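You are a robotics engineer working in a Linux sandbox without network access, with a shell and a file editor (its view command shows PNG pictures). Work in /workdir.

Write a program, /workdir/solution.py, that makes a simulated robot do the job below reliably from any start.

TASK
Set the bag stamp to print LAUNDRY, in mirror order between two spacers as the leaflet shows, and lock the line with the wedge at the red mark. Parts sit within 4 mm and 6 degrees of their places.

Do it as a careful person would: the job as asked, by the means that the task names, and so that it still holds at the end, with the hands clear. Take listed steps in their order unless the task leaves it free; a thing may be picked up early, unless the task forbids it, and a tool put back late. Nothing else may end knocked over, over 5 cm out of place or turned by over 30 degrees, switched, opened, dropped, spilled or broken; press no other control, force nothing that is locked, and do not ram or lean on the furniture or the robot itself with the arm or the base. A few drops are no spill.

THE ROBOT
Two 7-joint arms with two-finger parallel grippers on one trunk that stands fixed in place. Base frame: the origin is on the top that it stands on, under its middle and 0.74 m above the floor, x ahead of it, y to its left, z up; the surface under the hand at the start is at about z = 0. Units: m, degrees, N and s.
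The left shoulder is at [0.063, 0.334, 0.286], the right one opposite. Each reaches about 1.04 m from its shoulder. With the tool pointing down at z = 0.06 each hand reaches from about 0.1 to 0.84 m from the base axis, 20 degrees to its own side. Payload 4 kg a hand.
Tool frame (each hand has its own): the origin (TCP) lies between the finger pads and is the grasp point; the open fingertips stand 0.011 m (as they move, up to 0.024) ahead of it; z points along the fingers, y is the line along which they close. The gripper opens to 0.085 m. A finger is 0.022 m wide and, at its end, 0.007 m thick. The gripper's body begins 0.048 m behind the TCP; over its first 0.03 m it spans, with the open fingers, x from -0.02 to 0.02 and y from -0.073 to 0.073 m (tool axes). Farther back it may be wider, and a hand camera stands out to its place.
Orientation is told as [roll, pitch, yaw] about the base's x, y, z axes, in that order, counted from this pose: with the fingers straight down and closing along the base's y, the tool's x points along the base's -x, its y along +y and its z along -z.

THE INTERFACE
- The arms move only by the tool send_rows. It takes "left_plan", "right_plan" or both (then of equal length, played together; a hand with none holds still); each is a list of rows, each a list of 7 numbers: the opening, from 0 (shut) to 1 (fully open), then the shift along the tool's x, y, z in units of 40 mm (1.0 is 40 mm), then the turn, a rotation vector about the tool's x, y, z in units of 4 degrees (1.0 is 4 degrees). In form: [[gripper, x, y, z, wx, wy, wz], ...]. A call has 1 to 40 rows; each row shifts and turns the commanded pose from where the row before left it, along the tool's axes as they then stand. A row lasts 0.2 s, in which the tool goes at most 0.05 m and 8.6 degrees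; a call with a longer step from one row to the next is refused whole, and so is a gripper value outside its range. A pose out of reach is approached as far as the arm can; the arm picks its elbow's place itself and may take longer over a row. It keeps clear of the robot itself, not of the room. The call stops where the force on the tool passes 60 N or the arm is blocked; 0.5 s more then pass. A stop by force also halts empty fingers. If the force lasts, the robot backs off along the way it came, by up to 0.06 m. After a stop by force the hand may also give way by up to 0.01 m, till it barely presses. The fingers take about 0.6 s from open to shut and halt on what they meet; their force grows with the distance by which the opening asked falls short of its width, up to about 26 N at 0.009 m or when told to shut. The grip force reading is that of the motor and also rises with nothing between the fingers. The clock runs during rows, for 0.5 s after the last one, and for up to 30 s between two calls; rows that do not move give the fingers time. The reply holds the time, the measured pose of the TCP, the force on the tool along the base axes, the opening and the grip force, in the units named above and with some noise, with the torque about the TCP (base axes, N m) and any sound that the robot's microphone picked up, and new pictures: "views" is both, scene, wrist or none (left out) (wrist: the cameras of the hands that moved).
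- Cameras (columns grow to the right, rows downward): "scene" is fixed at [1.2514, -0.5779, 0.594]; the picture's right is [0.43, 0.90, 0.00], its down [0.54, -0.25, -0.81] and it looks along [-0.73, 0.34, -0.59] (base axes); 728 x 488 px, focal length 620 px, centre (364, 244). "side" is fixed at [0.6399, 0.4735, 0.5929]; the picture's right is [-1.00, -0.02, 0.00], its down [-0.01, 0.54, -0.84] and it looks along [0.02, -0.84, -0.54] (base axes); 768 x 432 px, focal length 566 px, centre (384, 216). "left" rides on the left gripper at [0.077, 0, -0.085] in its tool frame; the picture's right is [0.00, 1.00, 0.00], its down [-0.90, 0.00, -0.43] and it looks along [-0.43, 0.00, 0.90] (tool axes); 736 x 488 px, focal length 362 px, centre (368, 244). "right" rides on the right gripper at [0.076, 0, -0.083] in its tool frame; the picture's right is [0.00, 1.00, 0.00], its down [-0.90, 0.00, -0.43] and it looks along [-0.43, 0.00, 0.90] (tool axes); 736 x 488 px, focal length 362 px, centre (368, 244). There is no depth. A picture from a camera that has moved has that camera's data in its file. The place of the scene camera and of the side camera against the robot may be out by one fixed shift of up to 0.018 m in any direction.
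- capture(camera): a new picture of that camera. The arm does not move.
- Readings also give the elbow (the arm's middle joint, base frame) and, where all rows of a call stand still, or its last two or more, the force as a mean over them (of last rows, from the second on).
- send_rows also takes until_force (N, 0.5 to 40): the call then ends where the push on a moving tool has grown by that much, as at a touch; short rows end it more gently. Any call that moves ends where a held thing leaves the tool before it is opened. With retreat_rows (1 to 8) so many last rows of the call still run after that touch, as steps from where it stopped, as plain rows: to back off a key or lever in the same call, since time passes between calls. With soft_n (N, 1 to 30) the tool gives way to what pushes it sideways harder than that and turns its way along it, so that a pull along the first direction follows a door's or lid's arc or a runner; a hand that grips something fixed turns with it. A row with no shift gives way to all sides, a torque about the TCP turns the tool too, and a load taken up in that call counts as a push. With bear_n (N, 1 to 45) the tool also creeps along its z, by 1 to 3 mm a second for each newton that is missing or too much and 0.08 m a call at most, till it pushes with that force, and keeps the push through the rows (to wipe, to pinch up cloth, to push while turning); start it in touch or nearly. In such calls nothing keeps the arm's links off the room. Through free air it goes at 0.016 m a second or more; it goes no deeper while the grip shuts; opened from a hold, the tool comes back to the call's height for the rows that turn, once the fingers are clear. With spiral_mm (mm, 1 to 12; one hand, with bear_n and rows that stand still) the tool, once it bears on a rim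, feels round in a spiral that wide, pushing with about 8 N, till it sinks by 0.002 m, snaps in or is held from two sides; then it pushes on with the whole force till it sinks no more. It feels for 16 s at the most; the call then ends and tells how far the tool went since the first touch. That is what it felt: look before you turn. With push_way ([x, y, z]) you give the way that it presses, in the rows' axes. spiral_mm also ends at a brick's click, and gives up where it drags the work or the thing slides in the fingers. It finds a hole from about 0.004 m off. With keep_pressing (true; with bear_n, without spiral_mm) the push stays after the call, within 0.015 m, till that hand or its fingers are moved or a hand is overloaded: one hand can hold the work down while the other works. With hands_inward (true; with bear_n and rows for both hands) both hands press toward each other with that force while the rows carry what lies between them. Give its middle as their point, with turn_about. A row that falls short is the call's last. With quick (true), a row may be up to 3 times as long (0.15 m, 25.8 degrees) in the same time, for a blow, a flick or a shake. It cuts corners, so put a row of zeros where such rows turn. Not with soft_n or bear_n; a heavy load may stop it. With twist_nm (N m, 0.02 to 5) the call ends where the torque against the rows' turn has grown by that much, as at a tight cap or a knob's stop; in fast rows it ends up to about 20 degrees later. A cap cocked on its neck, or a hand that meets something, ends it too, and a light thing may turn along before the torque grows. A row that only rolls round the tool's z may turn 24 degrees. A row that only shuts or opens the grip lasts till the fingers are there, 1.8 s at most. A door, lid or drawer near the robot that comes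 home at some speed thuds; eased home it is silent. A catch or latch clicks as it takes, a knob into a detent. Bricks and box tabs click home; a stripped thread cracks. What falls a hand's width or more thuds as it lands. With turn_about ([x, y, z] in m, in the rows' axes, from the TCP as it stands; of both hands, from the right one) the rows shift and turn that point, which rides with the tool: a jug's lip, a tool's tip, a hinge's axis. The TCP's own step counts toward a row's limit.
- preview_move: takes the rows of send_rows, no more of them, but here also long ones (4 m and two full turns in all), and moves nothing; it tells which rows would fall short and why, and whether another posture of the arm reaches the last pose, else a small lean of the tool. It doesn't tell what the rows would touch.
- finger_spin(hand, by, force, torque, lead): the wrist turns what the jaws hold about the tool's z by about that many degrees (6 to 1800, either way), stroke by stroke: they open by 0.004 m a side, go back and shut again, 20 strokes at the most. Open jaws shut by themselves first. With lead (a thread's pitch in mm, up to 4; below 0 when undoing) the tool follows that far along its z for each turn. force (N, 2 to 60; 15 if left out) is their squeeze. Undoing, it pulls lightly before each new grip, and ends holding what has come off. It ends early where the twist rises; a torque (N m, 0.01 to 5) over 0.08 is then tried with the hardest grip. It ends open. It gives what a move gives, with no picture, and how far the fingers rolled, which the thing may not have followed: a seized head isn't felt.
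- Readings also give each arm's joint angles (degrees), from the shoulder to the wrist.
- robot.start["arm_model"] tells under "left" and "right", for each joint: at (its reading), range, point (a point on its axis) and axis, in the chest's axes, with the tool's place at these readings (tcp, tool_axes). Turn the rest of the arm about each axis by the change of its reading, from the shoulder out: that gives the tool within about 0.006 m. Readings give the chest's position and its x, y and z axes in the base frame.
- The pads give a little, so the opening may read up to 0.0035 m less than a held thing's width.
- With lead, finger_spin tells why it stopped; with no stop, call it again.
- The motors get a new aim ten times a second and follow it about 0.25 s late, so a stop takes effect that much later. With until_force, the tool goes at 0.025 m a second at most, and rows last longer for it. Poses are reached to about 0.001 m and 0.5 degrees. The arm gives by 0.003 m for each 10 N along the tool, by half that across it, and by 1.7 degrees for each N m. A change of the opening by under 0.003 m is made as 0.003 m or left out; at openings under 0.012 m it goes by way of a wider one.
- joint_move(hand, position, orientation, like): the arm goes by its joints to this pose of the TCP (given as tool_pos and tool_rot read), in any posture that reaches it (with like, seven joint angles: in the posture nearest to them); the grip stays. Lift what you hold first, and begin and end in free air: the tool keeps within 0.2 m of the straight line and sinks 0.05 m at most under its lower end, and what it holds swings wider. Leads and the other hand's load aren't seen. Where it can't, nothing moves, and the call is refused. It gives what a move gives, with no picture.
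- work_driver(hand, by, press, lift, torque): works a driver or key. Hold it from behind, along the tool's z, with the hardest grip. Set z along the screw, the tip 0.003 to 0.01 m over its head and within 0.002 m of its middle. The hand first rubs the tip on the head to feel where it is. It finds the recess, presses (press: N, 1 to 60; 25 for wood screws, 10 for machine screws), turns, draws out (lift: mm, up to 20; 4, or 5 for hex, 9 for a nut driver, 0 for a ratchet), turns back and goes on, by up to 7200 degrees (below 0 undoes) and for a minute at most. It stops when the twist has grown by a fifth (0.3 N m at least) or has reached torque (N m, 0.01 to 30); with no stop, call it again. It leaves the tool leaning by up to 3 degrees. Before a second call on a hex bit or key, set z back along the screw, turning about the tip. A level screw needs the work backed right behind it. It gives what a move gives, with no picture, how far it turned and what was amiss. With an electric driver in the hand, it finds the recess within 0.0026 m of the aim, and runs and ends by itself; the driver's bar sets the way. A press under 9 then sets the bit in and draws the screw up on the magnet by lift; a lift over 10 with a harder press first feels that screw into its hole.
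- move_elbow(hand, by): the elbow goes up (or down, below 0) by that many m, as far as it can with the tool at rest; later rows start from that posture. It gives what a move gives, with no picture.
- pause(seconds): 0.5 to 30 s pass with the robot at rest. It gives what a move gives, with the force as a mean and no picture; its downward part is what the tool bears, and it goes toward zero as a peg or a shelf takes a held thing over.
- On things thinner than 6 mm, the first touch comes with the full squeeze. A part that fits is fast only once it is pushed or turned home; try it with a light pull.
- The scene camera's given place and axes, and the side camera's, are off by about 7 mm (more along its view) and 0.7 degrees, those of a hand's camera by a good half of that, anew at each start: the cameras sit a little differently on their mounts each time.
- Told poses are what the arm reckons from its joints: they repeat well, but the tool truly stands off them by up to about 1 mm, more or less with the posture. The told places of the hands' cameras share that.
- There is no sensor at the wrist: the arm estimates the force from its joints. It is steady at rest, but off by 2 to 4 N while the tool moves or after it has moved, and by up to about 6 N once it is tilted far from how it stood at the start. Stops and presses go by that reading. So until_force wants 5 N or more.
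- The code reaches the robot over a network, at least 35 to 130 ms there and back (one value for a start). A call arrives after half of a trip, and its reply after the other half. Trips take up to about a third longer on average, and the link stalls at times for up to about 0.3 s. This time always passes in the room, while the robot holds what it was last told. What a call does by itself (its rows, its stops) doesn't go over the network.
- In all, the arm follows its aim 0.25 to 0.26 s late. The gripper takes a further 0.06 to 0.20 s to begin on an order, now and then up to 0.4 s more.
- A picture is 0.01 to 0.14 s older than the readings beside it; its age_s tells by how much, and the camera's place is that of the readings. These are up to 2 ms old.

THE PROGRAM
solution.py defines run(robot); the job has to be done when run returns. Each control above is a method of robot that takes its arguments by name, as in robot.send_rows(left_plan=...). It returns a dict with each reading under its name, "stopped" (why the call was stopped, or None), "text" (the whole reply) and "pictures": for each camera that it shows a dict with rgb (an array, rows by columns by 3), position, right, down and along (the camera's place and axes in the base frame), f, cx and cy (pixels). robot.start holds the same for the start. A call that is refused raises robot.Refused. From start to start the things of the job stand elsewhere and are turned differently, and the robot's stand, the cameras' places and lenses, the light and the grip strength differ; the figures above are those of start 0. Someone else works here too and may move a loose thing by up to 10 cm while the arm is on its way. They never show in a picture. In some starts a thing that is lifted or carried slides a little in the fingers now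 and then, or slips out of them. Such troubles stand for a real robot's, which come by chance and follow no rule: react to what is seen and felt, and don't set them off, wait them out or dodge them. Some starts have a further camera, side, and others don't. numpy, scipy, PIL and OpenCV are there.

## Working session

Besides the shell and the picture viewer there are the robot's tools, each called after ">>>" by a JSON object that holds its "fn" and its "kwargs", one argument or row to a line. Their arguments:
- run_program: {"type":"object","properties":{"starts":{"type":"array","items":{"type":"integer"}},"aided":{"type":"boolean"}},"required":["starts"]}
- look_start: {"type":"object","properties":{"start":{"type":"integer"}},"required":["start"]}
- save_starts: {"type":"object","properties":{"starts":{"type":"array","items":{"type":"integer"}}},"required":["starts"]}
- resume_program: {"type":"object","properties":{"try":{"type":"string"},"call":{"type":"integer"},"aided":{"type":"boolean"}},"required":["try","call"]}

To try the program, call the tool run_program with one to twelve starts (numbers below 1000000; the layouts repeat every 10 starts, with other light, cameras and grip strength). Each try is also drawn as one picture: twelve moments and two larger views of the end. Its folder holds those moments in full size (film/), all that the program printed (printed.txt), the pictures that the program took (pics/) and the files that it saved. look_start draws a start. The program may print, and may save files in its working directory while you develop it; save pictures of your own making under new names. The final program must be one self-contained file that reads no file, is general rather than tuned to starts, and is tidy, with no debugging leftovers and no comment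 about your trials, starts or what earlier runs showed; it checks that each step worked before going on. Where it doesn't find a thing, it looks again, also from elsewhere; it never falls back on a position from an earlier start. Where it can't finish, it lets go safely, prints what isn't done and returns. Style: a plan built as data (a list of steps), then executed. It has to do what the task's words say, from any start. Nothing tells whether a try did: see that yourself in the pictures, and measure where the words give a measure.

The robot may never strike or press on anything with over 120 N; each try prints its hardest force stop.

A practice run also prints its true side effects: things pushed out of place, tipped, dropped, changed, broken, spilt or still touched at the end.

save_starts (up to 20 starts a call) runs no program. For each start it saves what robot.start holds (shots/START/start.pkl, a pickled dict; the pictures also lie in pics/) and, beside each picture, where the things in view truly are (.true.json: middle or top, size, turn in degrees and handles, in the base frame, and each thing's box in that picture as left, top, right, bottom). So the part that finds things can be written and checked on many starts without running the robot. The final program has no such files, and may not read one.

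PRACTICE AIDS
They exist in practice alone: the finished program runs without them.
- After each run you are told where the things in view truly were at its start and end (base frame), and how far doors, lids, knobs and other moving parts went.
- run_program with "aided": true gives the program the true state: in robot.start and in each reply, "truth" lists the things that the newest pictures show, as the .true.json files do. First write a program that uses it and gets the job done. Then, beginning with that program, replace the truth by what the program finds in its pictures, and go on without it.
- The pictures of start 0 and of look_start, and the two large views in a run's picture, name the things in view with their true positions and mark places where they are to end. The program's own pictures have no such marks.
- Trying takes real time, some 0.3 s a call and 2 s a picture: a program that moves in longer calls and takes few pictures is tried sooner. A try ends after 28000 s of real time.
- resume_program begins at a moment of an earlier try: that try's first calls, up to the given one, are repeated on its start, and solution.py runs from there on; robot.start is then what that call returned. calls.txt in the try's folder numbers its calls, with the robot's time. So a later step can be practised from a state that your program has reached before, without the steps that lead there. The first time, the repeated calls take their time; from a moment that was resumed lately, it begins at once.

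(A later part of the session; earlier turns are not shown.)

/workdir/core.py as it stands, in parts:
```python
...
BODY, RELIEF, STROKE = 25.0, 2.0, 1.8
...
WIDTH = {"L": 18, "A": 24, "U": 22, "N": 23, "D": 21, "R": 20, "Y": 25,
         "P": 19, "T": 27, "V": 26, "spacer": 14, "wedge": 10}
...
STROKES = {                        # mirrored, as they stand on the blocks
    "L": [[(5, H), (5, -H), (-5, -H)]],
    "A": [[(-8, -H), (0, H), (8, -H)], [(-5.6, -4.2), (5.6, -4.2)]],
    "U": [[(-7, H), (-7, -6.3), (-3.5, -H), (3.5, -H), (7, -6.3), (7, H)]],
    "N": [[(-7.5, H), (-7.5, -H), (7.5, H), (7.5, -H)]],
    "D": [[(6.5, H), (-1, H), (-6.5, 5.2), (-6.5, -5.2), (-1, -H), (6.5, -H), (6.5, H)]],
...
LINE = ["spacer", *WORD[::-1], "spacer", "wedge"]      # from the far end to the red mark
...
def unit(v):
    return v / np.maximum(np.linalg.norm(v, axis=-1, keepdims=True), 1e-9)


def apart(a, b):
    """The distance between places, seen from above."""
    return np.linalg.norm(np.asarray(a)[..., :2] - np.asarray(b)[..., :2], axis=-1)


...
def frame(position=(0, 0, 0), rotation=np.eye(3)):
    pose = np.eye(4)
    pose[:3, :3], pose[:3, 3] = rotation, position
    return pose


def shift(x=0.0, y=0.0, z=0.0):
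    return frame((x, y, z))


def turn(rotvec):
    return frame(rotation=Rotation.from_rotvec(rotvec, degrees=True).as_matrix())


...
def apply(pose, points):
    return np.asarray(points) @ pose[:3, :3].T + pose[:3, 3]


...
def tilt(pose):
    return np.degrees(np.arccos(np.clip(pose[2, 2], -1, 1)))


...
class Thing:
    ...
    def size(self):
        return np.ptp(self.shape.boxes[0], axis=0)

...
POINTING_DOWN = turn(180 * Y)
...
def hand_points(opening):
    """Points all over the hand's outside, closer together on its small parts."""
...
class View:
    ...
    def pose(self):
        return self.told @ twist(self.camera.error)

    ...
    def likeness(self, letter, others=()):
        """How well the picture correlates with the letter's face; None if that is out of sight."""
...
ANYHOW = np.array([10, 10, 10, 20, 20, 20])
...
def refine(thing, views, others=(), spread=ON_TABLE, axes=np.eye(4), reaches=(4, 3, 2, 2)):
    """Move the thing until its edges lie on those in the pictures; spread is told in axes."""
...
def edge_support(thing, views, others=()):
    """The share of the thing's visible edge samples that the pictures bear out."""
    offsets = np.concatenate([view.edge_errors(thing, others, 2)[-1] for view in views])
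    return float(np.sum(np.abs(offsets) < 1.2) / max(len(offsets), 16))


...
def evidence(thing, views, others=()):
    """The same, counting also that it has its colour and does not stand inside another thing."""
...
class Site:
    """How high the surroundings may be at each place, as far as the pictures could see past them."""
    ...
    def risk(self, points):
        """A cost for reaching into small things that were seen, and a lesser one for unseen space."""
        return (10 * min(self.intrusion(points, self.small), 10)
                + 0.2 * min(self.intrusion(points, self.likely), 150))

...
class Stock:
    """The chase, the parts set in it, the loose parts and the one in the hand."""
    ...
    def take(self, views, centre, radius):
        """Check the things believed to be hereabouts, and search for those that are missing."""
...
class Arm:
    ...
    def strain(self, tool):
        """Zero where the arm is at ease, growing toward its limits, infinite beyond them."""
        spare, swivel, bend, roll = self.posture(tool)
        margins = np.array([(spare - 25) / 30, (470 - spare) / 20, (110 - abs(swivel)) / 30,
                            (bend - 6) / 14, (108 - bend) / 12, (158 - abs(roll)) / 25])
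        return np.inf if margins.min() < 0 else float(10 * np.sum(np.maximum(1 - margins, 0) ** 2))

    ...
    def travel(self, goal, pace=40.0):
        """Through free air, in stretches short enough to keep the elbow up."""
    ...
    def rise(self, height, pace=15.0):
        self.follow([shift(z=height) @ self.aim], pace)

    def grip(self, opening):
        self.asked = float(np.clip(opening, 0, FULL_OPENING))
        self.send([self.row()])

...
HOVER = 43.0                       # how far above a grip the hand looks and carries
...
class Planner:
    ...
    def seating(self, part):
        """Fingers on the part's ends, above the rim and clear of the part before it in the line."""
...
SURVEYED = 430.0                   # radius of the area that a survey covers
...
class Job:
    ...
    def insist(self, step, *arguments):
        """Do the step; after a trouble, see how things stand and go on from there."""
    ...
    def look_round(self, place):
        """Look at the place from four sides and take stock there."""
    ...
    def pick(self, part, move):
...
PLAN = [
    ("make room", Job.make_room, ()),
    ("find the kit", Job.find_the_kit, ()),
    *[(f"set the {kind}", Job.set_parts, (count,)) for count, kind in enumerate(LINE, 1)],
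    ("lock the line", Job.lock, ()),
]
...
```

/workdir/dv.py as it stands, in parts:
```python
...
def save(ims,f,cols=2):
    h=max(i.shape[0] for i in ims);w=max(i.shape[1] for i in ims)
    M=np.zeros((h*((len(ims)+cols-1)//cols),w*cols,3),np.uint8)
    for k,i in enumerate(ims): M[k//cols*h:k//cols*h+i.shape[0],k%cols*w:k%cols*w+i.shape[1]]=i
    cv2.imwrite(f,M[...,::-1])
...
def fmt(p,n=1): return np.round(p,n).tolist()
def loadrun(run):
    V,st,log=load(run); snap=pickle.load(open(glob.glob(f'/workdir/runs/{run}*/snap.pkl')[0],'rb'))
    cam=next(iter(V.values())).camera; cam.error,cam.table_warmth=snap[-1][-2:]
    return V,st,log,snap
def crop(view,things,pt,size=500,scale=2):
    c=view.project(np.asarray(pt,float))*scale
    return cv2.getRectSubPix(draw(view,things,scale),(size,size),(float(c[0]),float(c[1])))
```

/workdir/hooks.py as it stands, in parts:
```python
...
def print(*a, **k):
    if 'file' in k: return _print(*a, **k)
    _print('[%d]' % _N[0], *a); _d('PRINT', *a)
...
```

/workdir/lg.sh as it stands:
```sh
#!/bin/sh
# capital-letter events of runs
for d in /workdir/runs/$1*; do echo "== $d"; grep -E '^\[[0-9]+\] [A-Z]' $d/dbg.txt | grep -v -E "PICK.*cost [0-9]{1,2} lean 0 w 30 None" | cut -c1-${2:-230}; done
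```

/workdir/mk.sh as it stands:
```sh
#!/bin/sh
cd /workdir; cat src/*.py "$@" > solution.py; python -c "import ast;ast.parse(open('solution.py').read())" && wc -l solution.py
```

>>> {"fn": "run_program", "kwargs": {
  "starts": [111,112,113,114],
  "aided": true
}}

```text
start 111: the program ran to its end; ended at 356 s after 193 calls; force stops 0; side effects: none; picture: runs/011_start111/film.png
truly, at the start (base frame, m): stamp chase middle [0.505, -0.309, 0.011], turned 113.0 degrees; spacer block middle [0.611, -0.165, 0.011], turned 62.0 degrees; letter y block middle [0.345, -0.208, 0.014], turned -121.0 degrees; letter r block middle [0.815, -0.471, 0.014], turned -31.0 degrees; letter d block middle [0.565, -0.099, 0.014], turned 168.0 degrees; letter n block middle [0.763, -0.333, 0.014], turned -26.0 degrees; letter u block middle [0.617, -0.232, 0.014], turned 16.0 degrees; letter a block middle [0.707, -0.391, 0.014], turned 24.0 degrees; letter l block middle [0.688, -0.497, 0.014], turned -16.0 degrees; spacer block middle [0.595, -0.438, 0.011], turned 4.0 degrees; locking wedge middle [0.415, -0.133, 0.012], turned 153.0 degrees; leaflet middle [0.355, -0.564, 0.133], turned 135.0 degrees; letter p block middle [0.496, -0.149, 0.014], turned 135.0 degrees; leaflet middle [0.219, -0.743, 0.133], turned -45.0 degrees; letter t block middle [0.657, -0.31, 0.014], turned -45.0 degrees; letter v block middle [0.734, -0.281, 0.014], turned 135.0 degrees
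truly, at the end (base frame, m): stamp chase middle [0.505, -0.309, 0.011], turned 113.0 degrees; spacer block middle [0.54, -0.391, 0.021], turned 113.0 degrees; letter y block middle [0.533, -0.373, 0.024], turned 113.0 degrees; letter r block middle [0.524, -0.353, 0.024], turned 113.0 degrees; letter d block middle [0.512, -0.315, 0.029], turned 113.0 degrees; letter n block middle [0.763, -0.333, 0.014], turned -26.0 degrees; letter u block middle [0.681, -0.172, 0.014], turned 15.0 degrees; letter a block middle [0.707, -0.391, 0.014], turned 24.0 degrees; letter l block middle [0.688, -0.497, 0.014], turned -16.0 degrees; spacer block middle [0.595, -0.438, 0.011], turned 4.0 degrees; locking wedge middle [0.415, -0.133, 0.012], turned 153.0 degrees; letter v block middle [0.734, -0.281, 0.014], turned 135.0 degrees; letter t block middle [0.657, -0.31, 0.014], turned -45.0 degrees; letter p block middle [0.496, -0.149, 0.014], turned 135.0 degrees; teal t-shirt middle [0.126, 0.14, 0.025], its own corners (two of the hem, then the upper outer ends) [[0.145, 0.192, 0.006], [0.127, 0.133, 0.005], [0.059, 0.161, 0.004], [0.238, 0.09, 0.005]], the middle of its top edge [0.119, 0.083, 0.005], 22% lying open
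[130] Looking again: injected drop.
[190] Stopped: the D is nowhere to be seen. Not done: set the D, set the N, set the U, set the A, set the L, set the spacer, set the wedge, lock the line.

start 112: the program ran to its end; ended at 480 s after 295 calls; force stops 0; side effects: none; picture: runs/011_start112/film.png
truly, at the start (base frame, m): stamp chase middle [0.438, -0.28, 0.011], turned -84.0 degrees; spacer block middle [0.516, -0.021, 0.011], turned -26.0 degrees; letter y block middle [0.676, -0.466, 0.014], turned 132.0 degrees; letter r block middle [0.819, -0.364, 0.014], turned 173.0 degrees; letter d block middle [0.324, -0.125, 0.014], turned -172.0 degrees; letter n block middle [0.797, -0.299, 0.014], turned -127.0 degrees; letter u block middle [0.434, -0.076, 0.014], turned -126.0 degrees; letter a block middle [0.534, -0.074, 0.014], turned 26.0 degrees; letter l block middle [0.723, -0.388, 0.014], turned -179.0 degrees; spacer block middle [0.603, -0.122, 0.011], turned -109.0 degrees; locking wedge middle [0.609, -0.183, 0.012], turned 70.0 degrees; leaflet middle [0.333, -0.527, 0.133], turned 129.0 degrees; letter p block middle [0.496, -0.149, 0.014], turned 135.0 degrees; letter t block middle [0.657, -0.31, 0.014], turned -45.0 degrees; leaflet middle [0.219, -0.743, 0.133], turned -45.0 degrees; letter v block middle [0.734, -0.281, 0.014], turned 135.0 degrees
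truly, at the end (base frame, m): stamp chase middle [0.438, -0.28, 0.011], turned -84.0 degrees; spacer block middle [0.429, -0.19, 0.021], turned 96.0 degrees; letter y block middle [0.431, -0.21, 0.024], turned -84.0 degrees; letter r block middle [0.433, -0.232, 0.024], turned -84.0 degrees; letter d block middle [0.435, -0.253, 0.024], turned -84.0 degrees; letter n block middle [0.496, -0.274, 0.012], turned 120.0 degrees; letter u block middle [0.434, -0.076, 0.014], turned -126.0 degrees; letter a block middle [0.534, -0.074, 0.014], turned 26.0 degrees; letter l block middle [0.723, -0.388, 0.014], turned -179.0 degrees; spacer block middle [0.623, -0.098, 0.011], turned -84.0 degrees; locking wedge middle [0.609, -0.183, 0.012], turned 70.0 degrees; letter v block middle [0.734, -0.281, 0.014], turned 135.0 degrees; letter t block middle [0.657, -0.31, 0.014], turned -45.0 degrees; letter p block middle [0.496, -0.149, 0.014], turned 135.0 degrees; teal t-shirt middle [0.126, 0.14, 0.025], its own corners (two of the hem, then the upper outer ends) [[0.145, 0.192, 0.006], [0.127, 0.133, 0.005], [0.059, 0.161, 0.004], [0.238, 0.09, 0.005]], the middle of its top edge [0.119, 0.083, 0.005], 22% lying open
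[44] Looking again: injected drop.
[176] Looking again: injected drop.
[204] Looking again: injected drop.
[233] Looking again: injected drop.
[292] Stopped: the N is nowhere to be seen. Not done: set the N, set the U, set the A, set the L, set the spacer, set the wedge, lock the line.

start 113: the program ran to its end; ended at 684 s after 384 calls; force stops 0; side effects: none; picture: runs/011_start113/film.png
truly, at the start (base frame, m): stamp chase middle [0.469, -0.278, 0.011], turned 157.0 degrees; spacer block middle [0.513, -0.047, 0.011], turned 134.0 degrees; letter y block middle [0.399, -0.119, 0.014], turned -169.0 degrees; letter r block middle [0.798, -0.299, 0.014], turned 117.0 degrees; letter d block middle [0.638, -0.133, 0.014], turned 68.0 degrees; letter n block middle [0.72, -0.404, 0.014], turned 57.0 degrees; letter u block middle [0.477, 0.013, 0.014], turned -150.0 degrees; letter a block middle [0.635, -0.365, 0.014], turned -60.0 degrees; letter l block middle [0.674, -0.189, 0.014], turned -28.0 degrees; spacer block middle [0.485, -0.085, 0.011], turned -140.0 degrees; locking wedge middle [0.567, -0.388, 0.012], turned 128.0 degrees; leaflet middle [0.378, -0.51, 0.133], turned 126.0 degrees; letter t block middle [0.657, -0.31, 0.014], turned -45.0 degrees; letter p block middle [0.496, -0.149, 0.014], turned 135.0 degrees; letter v block middle [0.734, -0.281, 0.014], turned 135.0 degrees; leaflet middle [0.219, -0.743, 0.133], turned -45.0 degrees
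truly, at the end (base frame, m): stamp chase middle [0.469, -0.278, 0.011], turned 157.0 degrees; spacer block middle [0.513, -0.047, 0.011], turned 134.0 degrees; letter y block middle [0.534, -0.305, 0.024], turned 157.0 degrees; letter r block middle [0.513, -0.296, 0.024], turned 157.0 degrees; letter d block middle [0.494, -0.289, 0.024], turned 157.0 degrees; letter n block middle [0.474, -0.28, 0.024], turned 157.0 degrees; letter u block middle [0.453, -0.271, 0.024], turned 157.0 degrees; letter a block middle [0.663, -0.39, 0.015], turned -63.0 degrees; letter l block middle [0.674, -0.189, 0.014], turned -28.0 degrees; spacer block middle [0.552, -0.313, 0.021], turned 157.0 degrees; locking wedge middle [0.567, -0.388, 0.012], turned 128.0 degrees; letter v block middle [0.734, -0.281, 0.014], turned 135.0 degrees; letter t block middle [0.657, -0.31, 0.014], turned -45.0 degrees; letter p block middle [0.496, -0.149, 0.014], turned 135.0 degrees; teal t-shirt middle [0.126, 0.14, 0.025], its own corners (two of the hem, then the upper outer ends) [[0.145, 0.192, 0.006], [0.127, 0.133, 0.005], [0.059, 0.161, 0.004], [0.238, 0.09, 0.005]], the middle of its top edge [0.119, 0.083, 0.005], 22% lying open
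[66] Looking again: injected drop.
[101] Looking again: the Y does not lie as it was set down.
[293] Looking again: injected drop.
[320] Looking again: injected drop.
[381] Stopped: the A is nowhere to be seen. Not done: set the A, set the L, set the spacer, set the wedge, lock the line.

start 114: the program ran to its end; ended at 439 s after 257 calls; force stops 0; side effects: none; picture: runs/011_start114/film.png
truly, at the start (base frame, m): stamp chase middle [0.487, -0.291, 0.011], turned -58.0 degrees; spacer block middle [0.621, -0.133, 0.011], turned -34.0 degrees; letter y block middle [0.679, -0.441, 0.014], turned -25.0 degrees; letter r block middle [0.773, -0.248, 0.014], turned -138.0 degrees; letter d block middle [0.519, -0.077, 0.014], turned 85.0 degrees; letter n block middle [0.643, -0.396, 0.014], turned 45.0 degrees; letter u block middle [0.376, -0.182, 0.014], turned 63.0 degrees; letter a block middle [0.697, -0.383, 0.014], turned 26.0 degrees; letter l block middle [0.767, -0.412, 0.014], turned 96.0 degrees; spacer block middle [0.349, -0.131, 0.011], turned -4.0 degrees; locking wedge middle [0.579, -0.414, 0.012], turned 7.0 degrees; leaflet middle [0.376, -0.5, 0.133], turned 139.0 degrees; letter p block middle [0.496, -0.149, 0.014], turned 135.0 degrees; letter t block middle [0.657, -0.31, 0.014], turned -45.0 degrees; teal t-shirt middle [0.126, 0.14, 0.025], its own corners (two of the hem, then the upper outer ends) [[0.145, 0.192, 0.006], [0.127, 0.133, 0.005], [0.059, 0.161, 0.004], [0.238, 0.09, 0.005]], the middle of its top edge [0.119, 0.083, 0.005], 22% lying open; leaflet middle [0.218, -0.743, 0.133], turned -45.0 degrees
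truly, at the end (base frame, m): stamp chase middle [0.487, -0.29, 0.011], turned -58.0 degrees; spacer block middle [0.621, -0.133, 0.011], turned -34.0 degrees; letter y block middle [0.45, -0.231, 0.024], turned -58.0 degrees; letter r block middle [0.462, -0.25, 0.024], turned -58.0 degrees; letter d block middle [0.473, -0.267, 0.024], turned -58.0 degrees; letter n block middle [0.484, -0.286, 0.024], turned 122.0 degrees; letter u block middle [0.385, -0.254, 0.011], turned 53.0 degrees; letter a block middle [0.697, -0.383, 0.014], turned 26.0 degrees; letter l block middle [0.767, -0.412, 0.014], turned 96.0 degrees; spacer block middle [0.439, -0.214, 0.021], turned -58.0 degrees; locking wedge middle [0.579, -0.414, 0.012], turned 7.0 degrees; letter v block middle [0.734, -0.281, 0.014], turned 135.0 degrees; letter t block middle [0.657, -0.31, 0.014], turned -45.0 degrees; letter p block middle [0.496, -0.149, 0.014], turned 135.0 degrees; teal t-shirt middle [0.126, 0.14, 0.025], its own corners (two of the hem, then the upper outer ends) [[0.145, 0.192, 0.006], [0.127, 0.133, 0.005], [0.059, 0.161, 0.004], [0.238, 0.09, 0.005]], the middle of its top edge [0.119, 0.083, 0.005], 22% lying open; leaflet middle [0.376, -0.5, 0.133], turned 139.0 degrees
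[193] Looking again: injected drop.
[254] Stopped: the U is nowhere to be seen. Not done: set the U, set the A, set the L, set the spacer, set the wedge, lock the line.
```

```bash
cd /workdir && ./lg.sh 011 210 | grep -v -E "UNFIRM|HOLD|\[22\]|\[34\]"
```

```text
== /workdir/runs/011_start111
[71] FEEL [0.3, 0.5, -7.4, 0.1, 0.1, -0.1] [0.0, 0.2, 0.6]
[82] PICK R [817.0, -472.0, 13.0] tilt 0 cost 56 lean 20 w 30 ([565.0, -520.0, 0.0], 0) [68.0, -11.0, 46.0, -30.0]
[128] INJECT drop D t 0.92 lean 0 in chase frame [-7.0, -10.0, 82.0]
[130] PRINT Looking again: injected drop.
[144] CONFIRM U False [0.0, 0.0, 0.0, 0.0, 0.0, 0.0] -0.0 TRUE-est [62.0, 59.9, 0.5] tilt 0/0
[144] TAKE 4 missing ['D', 'U'] new [] cpu 46
[167] TAKE 6 missing ['D'] new [('U', [683.0, -172.0, 13.0], 0, 0.88, 'TRUE-est [-1.8, 0.3, 0.5] tilt 0/0')] cpu 69
[190] TAKE 7 missing ['D'] new [] cpu 65
[190] PRINT Stopped: the D is nowhere to be seen. Not done: set the D, set the N, set the U, set the A, set the L, set the spacer, set the wedge, lock the line.
== /workdir/runs/011_start112
[42] INJECT drop spacer t 0.24 lean -23 in chase frame [-120.0, 136.0, 92.0]
[44] PRINT Looking again: injected drop.
[58] TAKE 4 missing [] new [('spacer', [623.0, -97.0, 11.0], 0, 0.9, 'TRUE-est [0.3, -0.6, 0.0] tilt 0/0')] cpu 1
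[107] PICK R [819.0, -364.0, 12.0] tilt 0 cost 56 lean 20 w 30 ([598.0, -372.0, 0.0], 0) [86.0, -3.0, 40.0, -8.0]
[166] PICK N [797.0, -299.0, 13.0] tilt 0 cost 55 lean 20 w 30 ([598.0, -372.0, 0.0], 0) [62.0, 20.0, 56.0, 68.0]
[174] INJECT drop N t 0.09 lean 0 in chase frame [68.0, 334.0, 72.0]
[176] PRINT Looking again: injected drop.
[190] TAKE 4 missing [] new [('N', [782.0, -306.0, 12.0], 0, 0.93, 'TRUE-est [0.8, -0.1, 0.5] tilt 0/0')] cpu 0
[193] PICK N [782.0, -306.0, 12.0] tilt 0 cost 52 lean 10 w 30 ([598.0, -372.0, 0.0], 0) [54.0, 8.0, 61.0, 45.0]
[202] INJECT drop N t 0.99 lean -23 in chase frame [111.0, 149.0, 84.0]
[204] PRINT Looking again: injected drop.
[219] TAKE 4 missing [] new [('N', [626.0, -444.0, 12.0], 0, 0.89, 'TRUE-est [0.1, -0.3, 0.5] tilt 0/0')] cpu 0
[231] INJECT drop N t 0.70 lean 37 in chase frame [55.0, 50.0, 91.0]
[233] PRINT Looking again: injected drop.
[247] TAKE 4 missing ['N'] new [] cpu 34
[269] TAKE 6 missing ['N'] new [] cpu 74
[292] TAKE 7 missing ['N'] new [] cpu 71
[292] PRINT Stopped: the N is nowhere to be seen. Not done: set the N, set the U, set the A, set the L, set the spacer, set the wedge, lock the line.
== /workdir/runs/011_start113
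[64] INJECT drop Y t 0.97 lean 0 in chase frame [-61.0, -2.0, 78.0]
[66] PRINT Looking again: injected drop.
[80] TAKE 4 missing [] new [('Y', [526.0, -299.0, 28.0], 146, 0.65, 'TRUE-est [-0.4, -1.0, 1.7] tilt 33/146')] cpu 26
[83] PICK Y [526.0, -299.0, 28.0] tilt 146 cost 262 lean 20 w 25 ([576.0, -457.0, 15.0], 90) [212.0, -21.0, 56.0, 45.0]
[97] FEEL [2.2, -0.5, -4.3, 0.1, -0.3, 0.1] [0.4, 0.1, -0.4]
[101] CONFIRM Y False [0.0, 0.0, 0.0, 0.0, 0.0, 0.0] 0.09 TRUE-est [-2.9, 5.3, 0.0] tilt 90/90
[101] PRINT Looking again: the Y does not lie as it was set down.
[116] CONFIRM Y False [0.0, 0.0, 0.0, 0.0, 0.0, 0.0] 0.06 TRUE-est [-2.9, 5.3, 0.0] tilt 90/90
[116] TAKE 4 missing ['Y'] new [] cpu 15
[140] TAKE 6 missing [] new [('Y', [581.0, -464.0, 15.0], 90, 0.69, 'TRUE-est [-0.1, -0.2, -0.3] tilt 90/90')] cpu 51
[140] PICK Y [581.0, -464.0, 15.0] tilt 90 cost 88 lean 40 w 25 ([487.0, -390.0, 0.0], 0) [317.0, -88.0, 36.0, -149.0]
[181] PICK R [799.0, -299.0, 13.0] tilt 0 cost 56 lean 20 w 20 ([607.0, -452.0, 0.0], 0) [95.0, 14.0, 42.0, 38.0]
[291] INJECT drop A t 0.50 lean 21 in chase frame [-71.0, 8.0, 91.0]
[293] PRINT Looking again: injected drop.
[307] TAKE 4 missing [] new [('A', [653.0, -362.0, 15.0], 180, 0.66, 'TRUE-est [-0.3, 0.4, 0.5] tilt 180/180')] cpu 19
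[310] PICK A [653.0, -362.0, 15.0] tilt 180 cost 254 lean 50 w 24 ([640.0, -410.0, 15.0], 90) [263.0, 88.0, 47.0, -29.0]
[318] INJECT drop A t 0.21 lean 0 in chase frame [-199.0, 27.0, 69.0]
[320] PRINT Looking again: injected drop.
[336] TAKE 4 missing ['A'] new [] cpu 20
[358] TAKE 6 missing ['A'] new [] cpu 61
[381] TAKE 7 missing ['A'] new [] cpu 62
[381] PRINT Stopped: the A is nowhere to be seen. Not done: set the A, set the L, set the spacer, set the wedge, lock the line.
== /workdir/runs/011_start114
[77] PICK R [774.0, -248.0, 12.0] tilt 0 cost 53 lean 10 w 30 ([640.0, -222.0, 0.0], 0) [60.0, 7.0, 59.0, -138.0]
[109] FEEL [0.4, -0.4, -7.7, 0.2, -0.0, -0.1] [0.7, -1.9, 0.1]
[113] FEEL [0.2, 0.0, -8.4, 0.1, -0.1, -0.2] [1.8, -0.2, 1.2]
[117] FEEL [0.3, -0.6, -8.2, -0.1, 0.1, 0.2] [1.2, 0.1, -0.8]
[164] FEEL [-0.0, -0.5, -7.8, -0.1, -0.1, -0.3] [0.5, -0.6, 1.1]
[168] FEEL [0.2, -0.2, -8.0, 0.0, 0.0, 0.2] [0.1, -0.4, 0.1]
[172] FEEL [0.1, -0.7, -8.3, 0.0, 0.0, -0.2] [1.4, 0.3, 1.7]
[191] INJECT drop U t 0.56 lean 0 in chase frame [-55.0, -16.0, 78.0]
[193] PRINT Looking again: injected drop.
[207] TAKE 4 missing ['U'] new [] cpu 23
[231] TAKE 6 missing ['U'] new [] cpu 70
[254] TAKE 7 missing ['U'] new [] cpu 71
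[254] PRINT Stopped: the U is nowhere to be seen. Not done: set the U, set the A, set the L, set the spacer, set the wedge, lock the line.
```

```bash
cd /workdir && cat > t_i.py <<'E'
from dv import *
cases=[('011_start111',144,'D'),('011_start112',247,'N'),('011_start113',334,'A'),('011_start114',207,'U')]
ims=[]
for run,n,kind in cases:
    V,st,log,snap=loadrun(run)
    s=min(snap,key=lambda s:abs(s[0]-n)); vs=[v for k,v in V.items() if k<=s[0]][-s[1]:]
    tr=[t for v in vs for t in v.truth if t['name'].startswith('letter '+kind.lower())][0]
    print(run,s[0],s[1],fmt(s[2]),{k:tr[k] for k in tr if k not in('box','name')})
    for v in vs: ims.append(crop(v,[],1000*np.array(tr['centre']),330,2))
save(ims,'v/a.png',4)
E
python t_i.py
```

```text
011_start111 144 4 [518.7, -311.1, 81.9] {'centre': [0.512, -0.315, 0.029], 'size': [0.021, 0.03, 0.027], 'yaw': 113.0, 'tilt': 31, 'foot_top_z': [0.01, 0.048]}
011_start112 247 4 [493.7, -329.3, 90.7] {'centre': [0.496, -0.274, 0.012], 'size': [0.023, 0.03, 0.027], 'yaw': 120.0, 'tilt': 90, 'foot_top_z': [0.0, 0.023]}
011_start113 336 4 [643.0, -379.6, 69.0] {'centre': [0.663, -0.39, 0.015], 'size': [0.024, 0.03, 0.027], 'yaw': -63.0, 'tilt': 90, 'foot_top_z': [0.0, 0.03]}
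011_start114 207 4 [444.1, -251.7, 78.3] {'centre': [0.385, -0.254, 0.011], 'size': [0.022, 0.03, 0.027], 'yaw': 53.0, 'tilt': 90, 'foot_top_z': [0.0, 0.022]}
```

View /workdir/v/a.png

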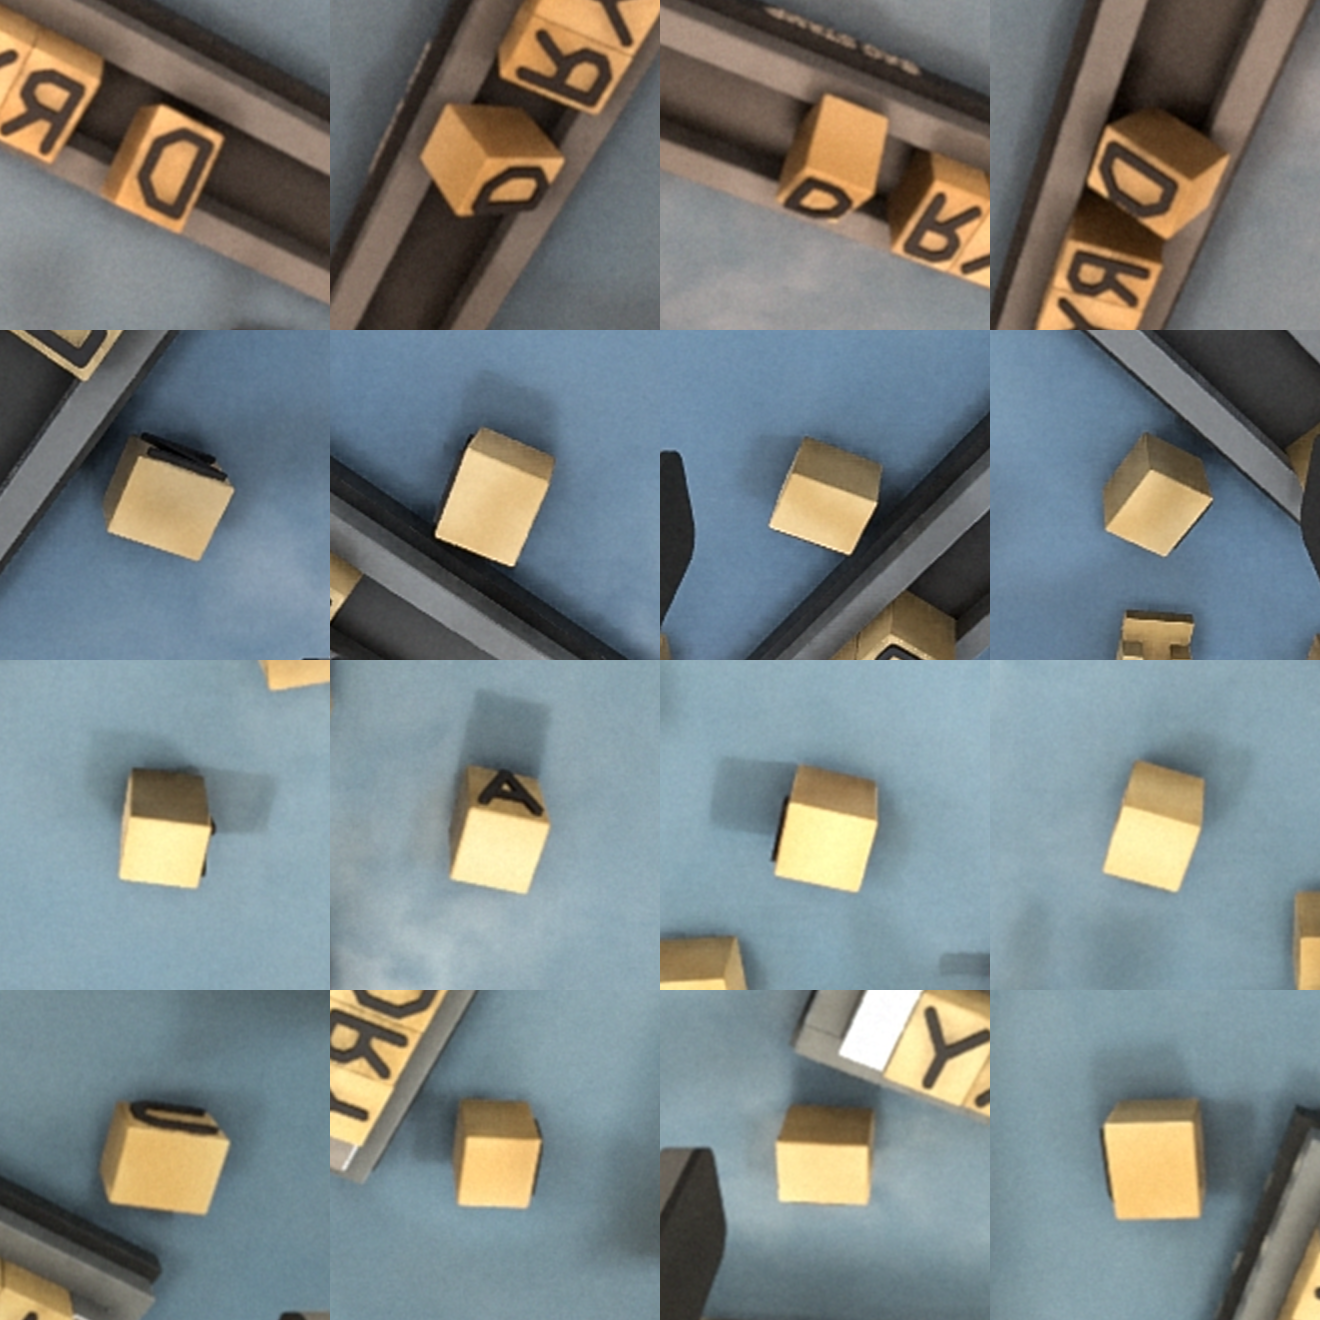

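```bash
cd /workdir && cat > cases.py <<'E'
"""collect the take() calls after drops: views, stock before, truth of missing things"""
from dv import *
def kind_of(t):
    n=t['name'].split(); return n[1].upper() if n[0]=='letter' else {'spacer':'spacer','locking':'wedge','stamp':'chase'}.get(n[0])
def cases(pattern):
    for d in sorted(glob.glob('/workdir/runs/'+pattern+'*')):
        run=d.split('/')[-1]; V,st,log,snap=loadrun(run); site=None
        for n,nv,centre,radius,loose,chase,count,err,tw in snap:
            vs=[v for k,v in V.items() if k<=n][-nv:]
            if site is None: first=vs; site=1; continue
            if radius>200 or chase is None: continue
            s=Stock(); s.chase=Thing('chase',chase); s.loose=[Thing(*p) for p in loose]; s.set_count=count
            if site==1: site=Site(first,s.things,np.array([610,-280,0]),SURVEYED)
            s.site=site
            tr={}
            for v in vs:
                for t in v.truth or []:
                    if kind_of(t) in WIDTH: tr[(kind_of(t),tuple(np.round(t['centre'],2)))]=t
            for (k,_),t in tr.items():
                c=1000*np.array(t['centre'])
                if apart(c,centre)<radius and not any(p.kind==k and np.linalg.norm(p.middle-c)<4 for p in s.things):
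                    s2=Stock(); s2.__dict__.update(s.__dict__)
                    s2.loose=[p for p in s.loose if any(kk==p.kind and np.linalg.norm(p.middle-1000*np.array(u['centre']))<4 for (kk,_),u in tr.items()) or apart(p.middle,centre)>radius]
                    yield '%s@%d'%(run[:3]+'_'+run[9:],n),k,vs,s2,centre,radius,t
def truemid(t): return 1000*np.array(t['centre'])
def mid(p): return apply(p.pose,(p.size[2]+RELIEF*(p.kind in STROKES))/2*Z)
E
cat > t_j.py <<'E'
from cases import *
rng=np.random.default_rng(0)
for name,k,vs,s,centre,radius,t in cases('011'):
    if t['tilt']<5: continue
    g=[]
    for i in range(4000):
        R=frame(rotation=Rotation.random(random_state=rng).as_matrix())
        if abs(tilt(R)-t['tilt'])<8 and (abs(t['tilt']-90)>1 or min(abs(R[2,0]),abs(R[2,1]))<.2):
            p=Thing(k,R); p.pose=shift(*truemid(t)-mid(p))@R; g.append(p)
    f=[refine(p,vs,s.things,ANYHOW/2,reaches=(8,5,3,2)) for p in g[:90]]
    f.sort(key=lambda p:-evidence(p,vs,s.things)); p=f[0]
    print(name,k,t['tilt'],round(tilt(p.pose)),fmt(truemid(t)-mid(p)),'ev %.2f'%evidence(p,vs,s.things),'edge',[round(edge_support(p,[v],s.things),2) for v in vs],'like',[v.likeness(p,s.things) and round(v.likeness(p,s.things),2) for v in vs],'cos',[round(float(unit(v.pose[:3,3]-p.middle)@p.pose[:3,2]),2) for v in vs])
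E
python t_j.py
```

```text
011_111@144 D 31 32 [-1.6, 0.6, 0.1] ev 0.75 edge [0.99, 0.84, 0.93, 0.89] like [0.94, 0.71, 0.78, 0.85] cos [0.96, 0.57, 0.42, 0.79]
011_112@247 N 90 88 [0.6, -0.7, 0.0] ev 0.34 edge [0.76, 0.96, 0.92, 0.98] like [0.39, None, None, None] cos [0.32, 0.02, -0.59, -0.38]
011_113@80 Y 33 33 [-0.1, 0.0, -0.0] ev 0.83 edge [0.92, 0.99, 0.97, 0.95] like [0.97, 0.9, 0.81, 0.78] cos [0.98, 0.84, 0.45, 0.54]
011_113@116 Y 90 89 [-0.1, -0.3, 0.1] ev 0.71 edge [0.87, 1.0, 1.0, 0.97] like [None, None, None, 0.75] cos [0.02, -0.47, 0.05, 0.56]
011_113@307 A 180 180 [-0.3, 0.4, 0.4] ev 0.66 edge [0.9, 0.95, 1.0, 0.62] like [None, None, None, None] cos [-0.63, -0.82, -0.97, -0.7]
011_113@336 A 90 90 [-0.5, -0.1, -0.3] ev 0.76 edge [0.84, 0.96, 0.99, 0.86] like [None, 0.82, None, None] cos [-0.11, 0.45, 0.05, -0.54]
011_114@207 U 90 90 [-0.6, 1.0, -0.0] ev 0.59 edge [0.93, 0.92, 0.71, 0.76] like [0.7, None, None, None] cos [0.38, -0.19, -0.62, -0.16]
```

```bash
cd /workdir && cat > xp_drop.py <<'E'


# ======== experiment: drop parts on the chase and photograph them
def _drops(self):
    rng = np.random.default_rng(int(_REC[0].start['pictures']['right']['rgb'].sum()))
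    arm, stock = self.arm, self.stock
    count = int(rng.choice([0, 3]))
    self.insist(Job.set_parts, count)
    def only_snap(s, views, centre, radius):
        _SNAP.append((_N[0], len(views), centre, radius, [(t.kind, t.pose) for t in s.loose], s.chase.pose, s.set_count, views[0].camera.error, views[0].camera.table_warmth))
    take = Stock.take
    places = list(rng.permutation([-80, -27, 27, 80]))
    kinds = ['spacer', 'wedge', 'spacer' if count == 0 else 'letter', 'letter']
    for kind, x in zip(kinds, places):
        try:
            opts = [(self.planner.seating(p), p) for p in stock.loose if p.kind == kind or (kind == 'letter' and p.kind in LINE[count:] and p.kind in STROKES)]
            move, part = min(opts, key=lambda o: o[0].cost)
            if move.cost > 40: continue
            self.pick(part, move)
            arm.travel(shift(z=HOVER + 15) @ arm.aim, pace=12)
            for _ in range(30):
                at = stock.chase.pose @ shift(x, rng.uniform(-25, 25), 85) @ turn(90 * rng.integers(4) * Z) @ turn(rng.normal() * 25 * Z) @ POINTING_DOWN @ turn(rng.choice([0, 0, 20, -20]) * Y)
                if np.isfinite(arm.strain(at)) and stock.site.risk(apply(at, hand_points(40.0))) < 1: break
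            arm.travel(shift(z=15) @ at); arm.travel(at)
            arm.grip(50); stock.held = None
            Stock.take = only_snap
            self.look_round(arm.position)
        except Trouble as e:
            print(e); stock.held = None; arm.grip(50); arm.rise(50)
PLAN[2:] = [('drops', _drops, ())]
E
./mk.sh hooks.py xp_drop.py
```

```text
1749 solution.py
```

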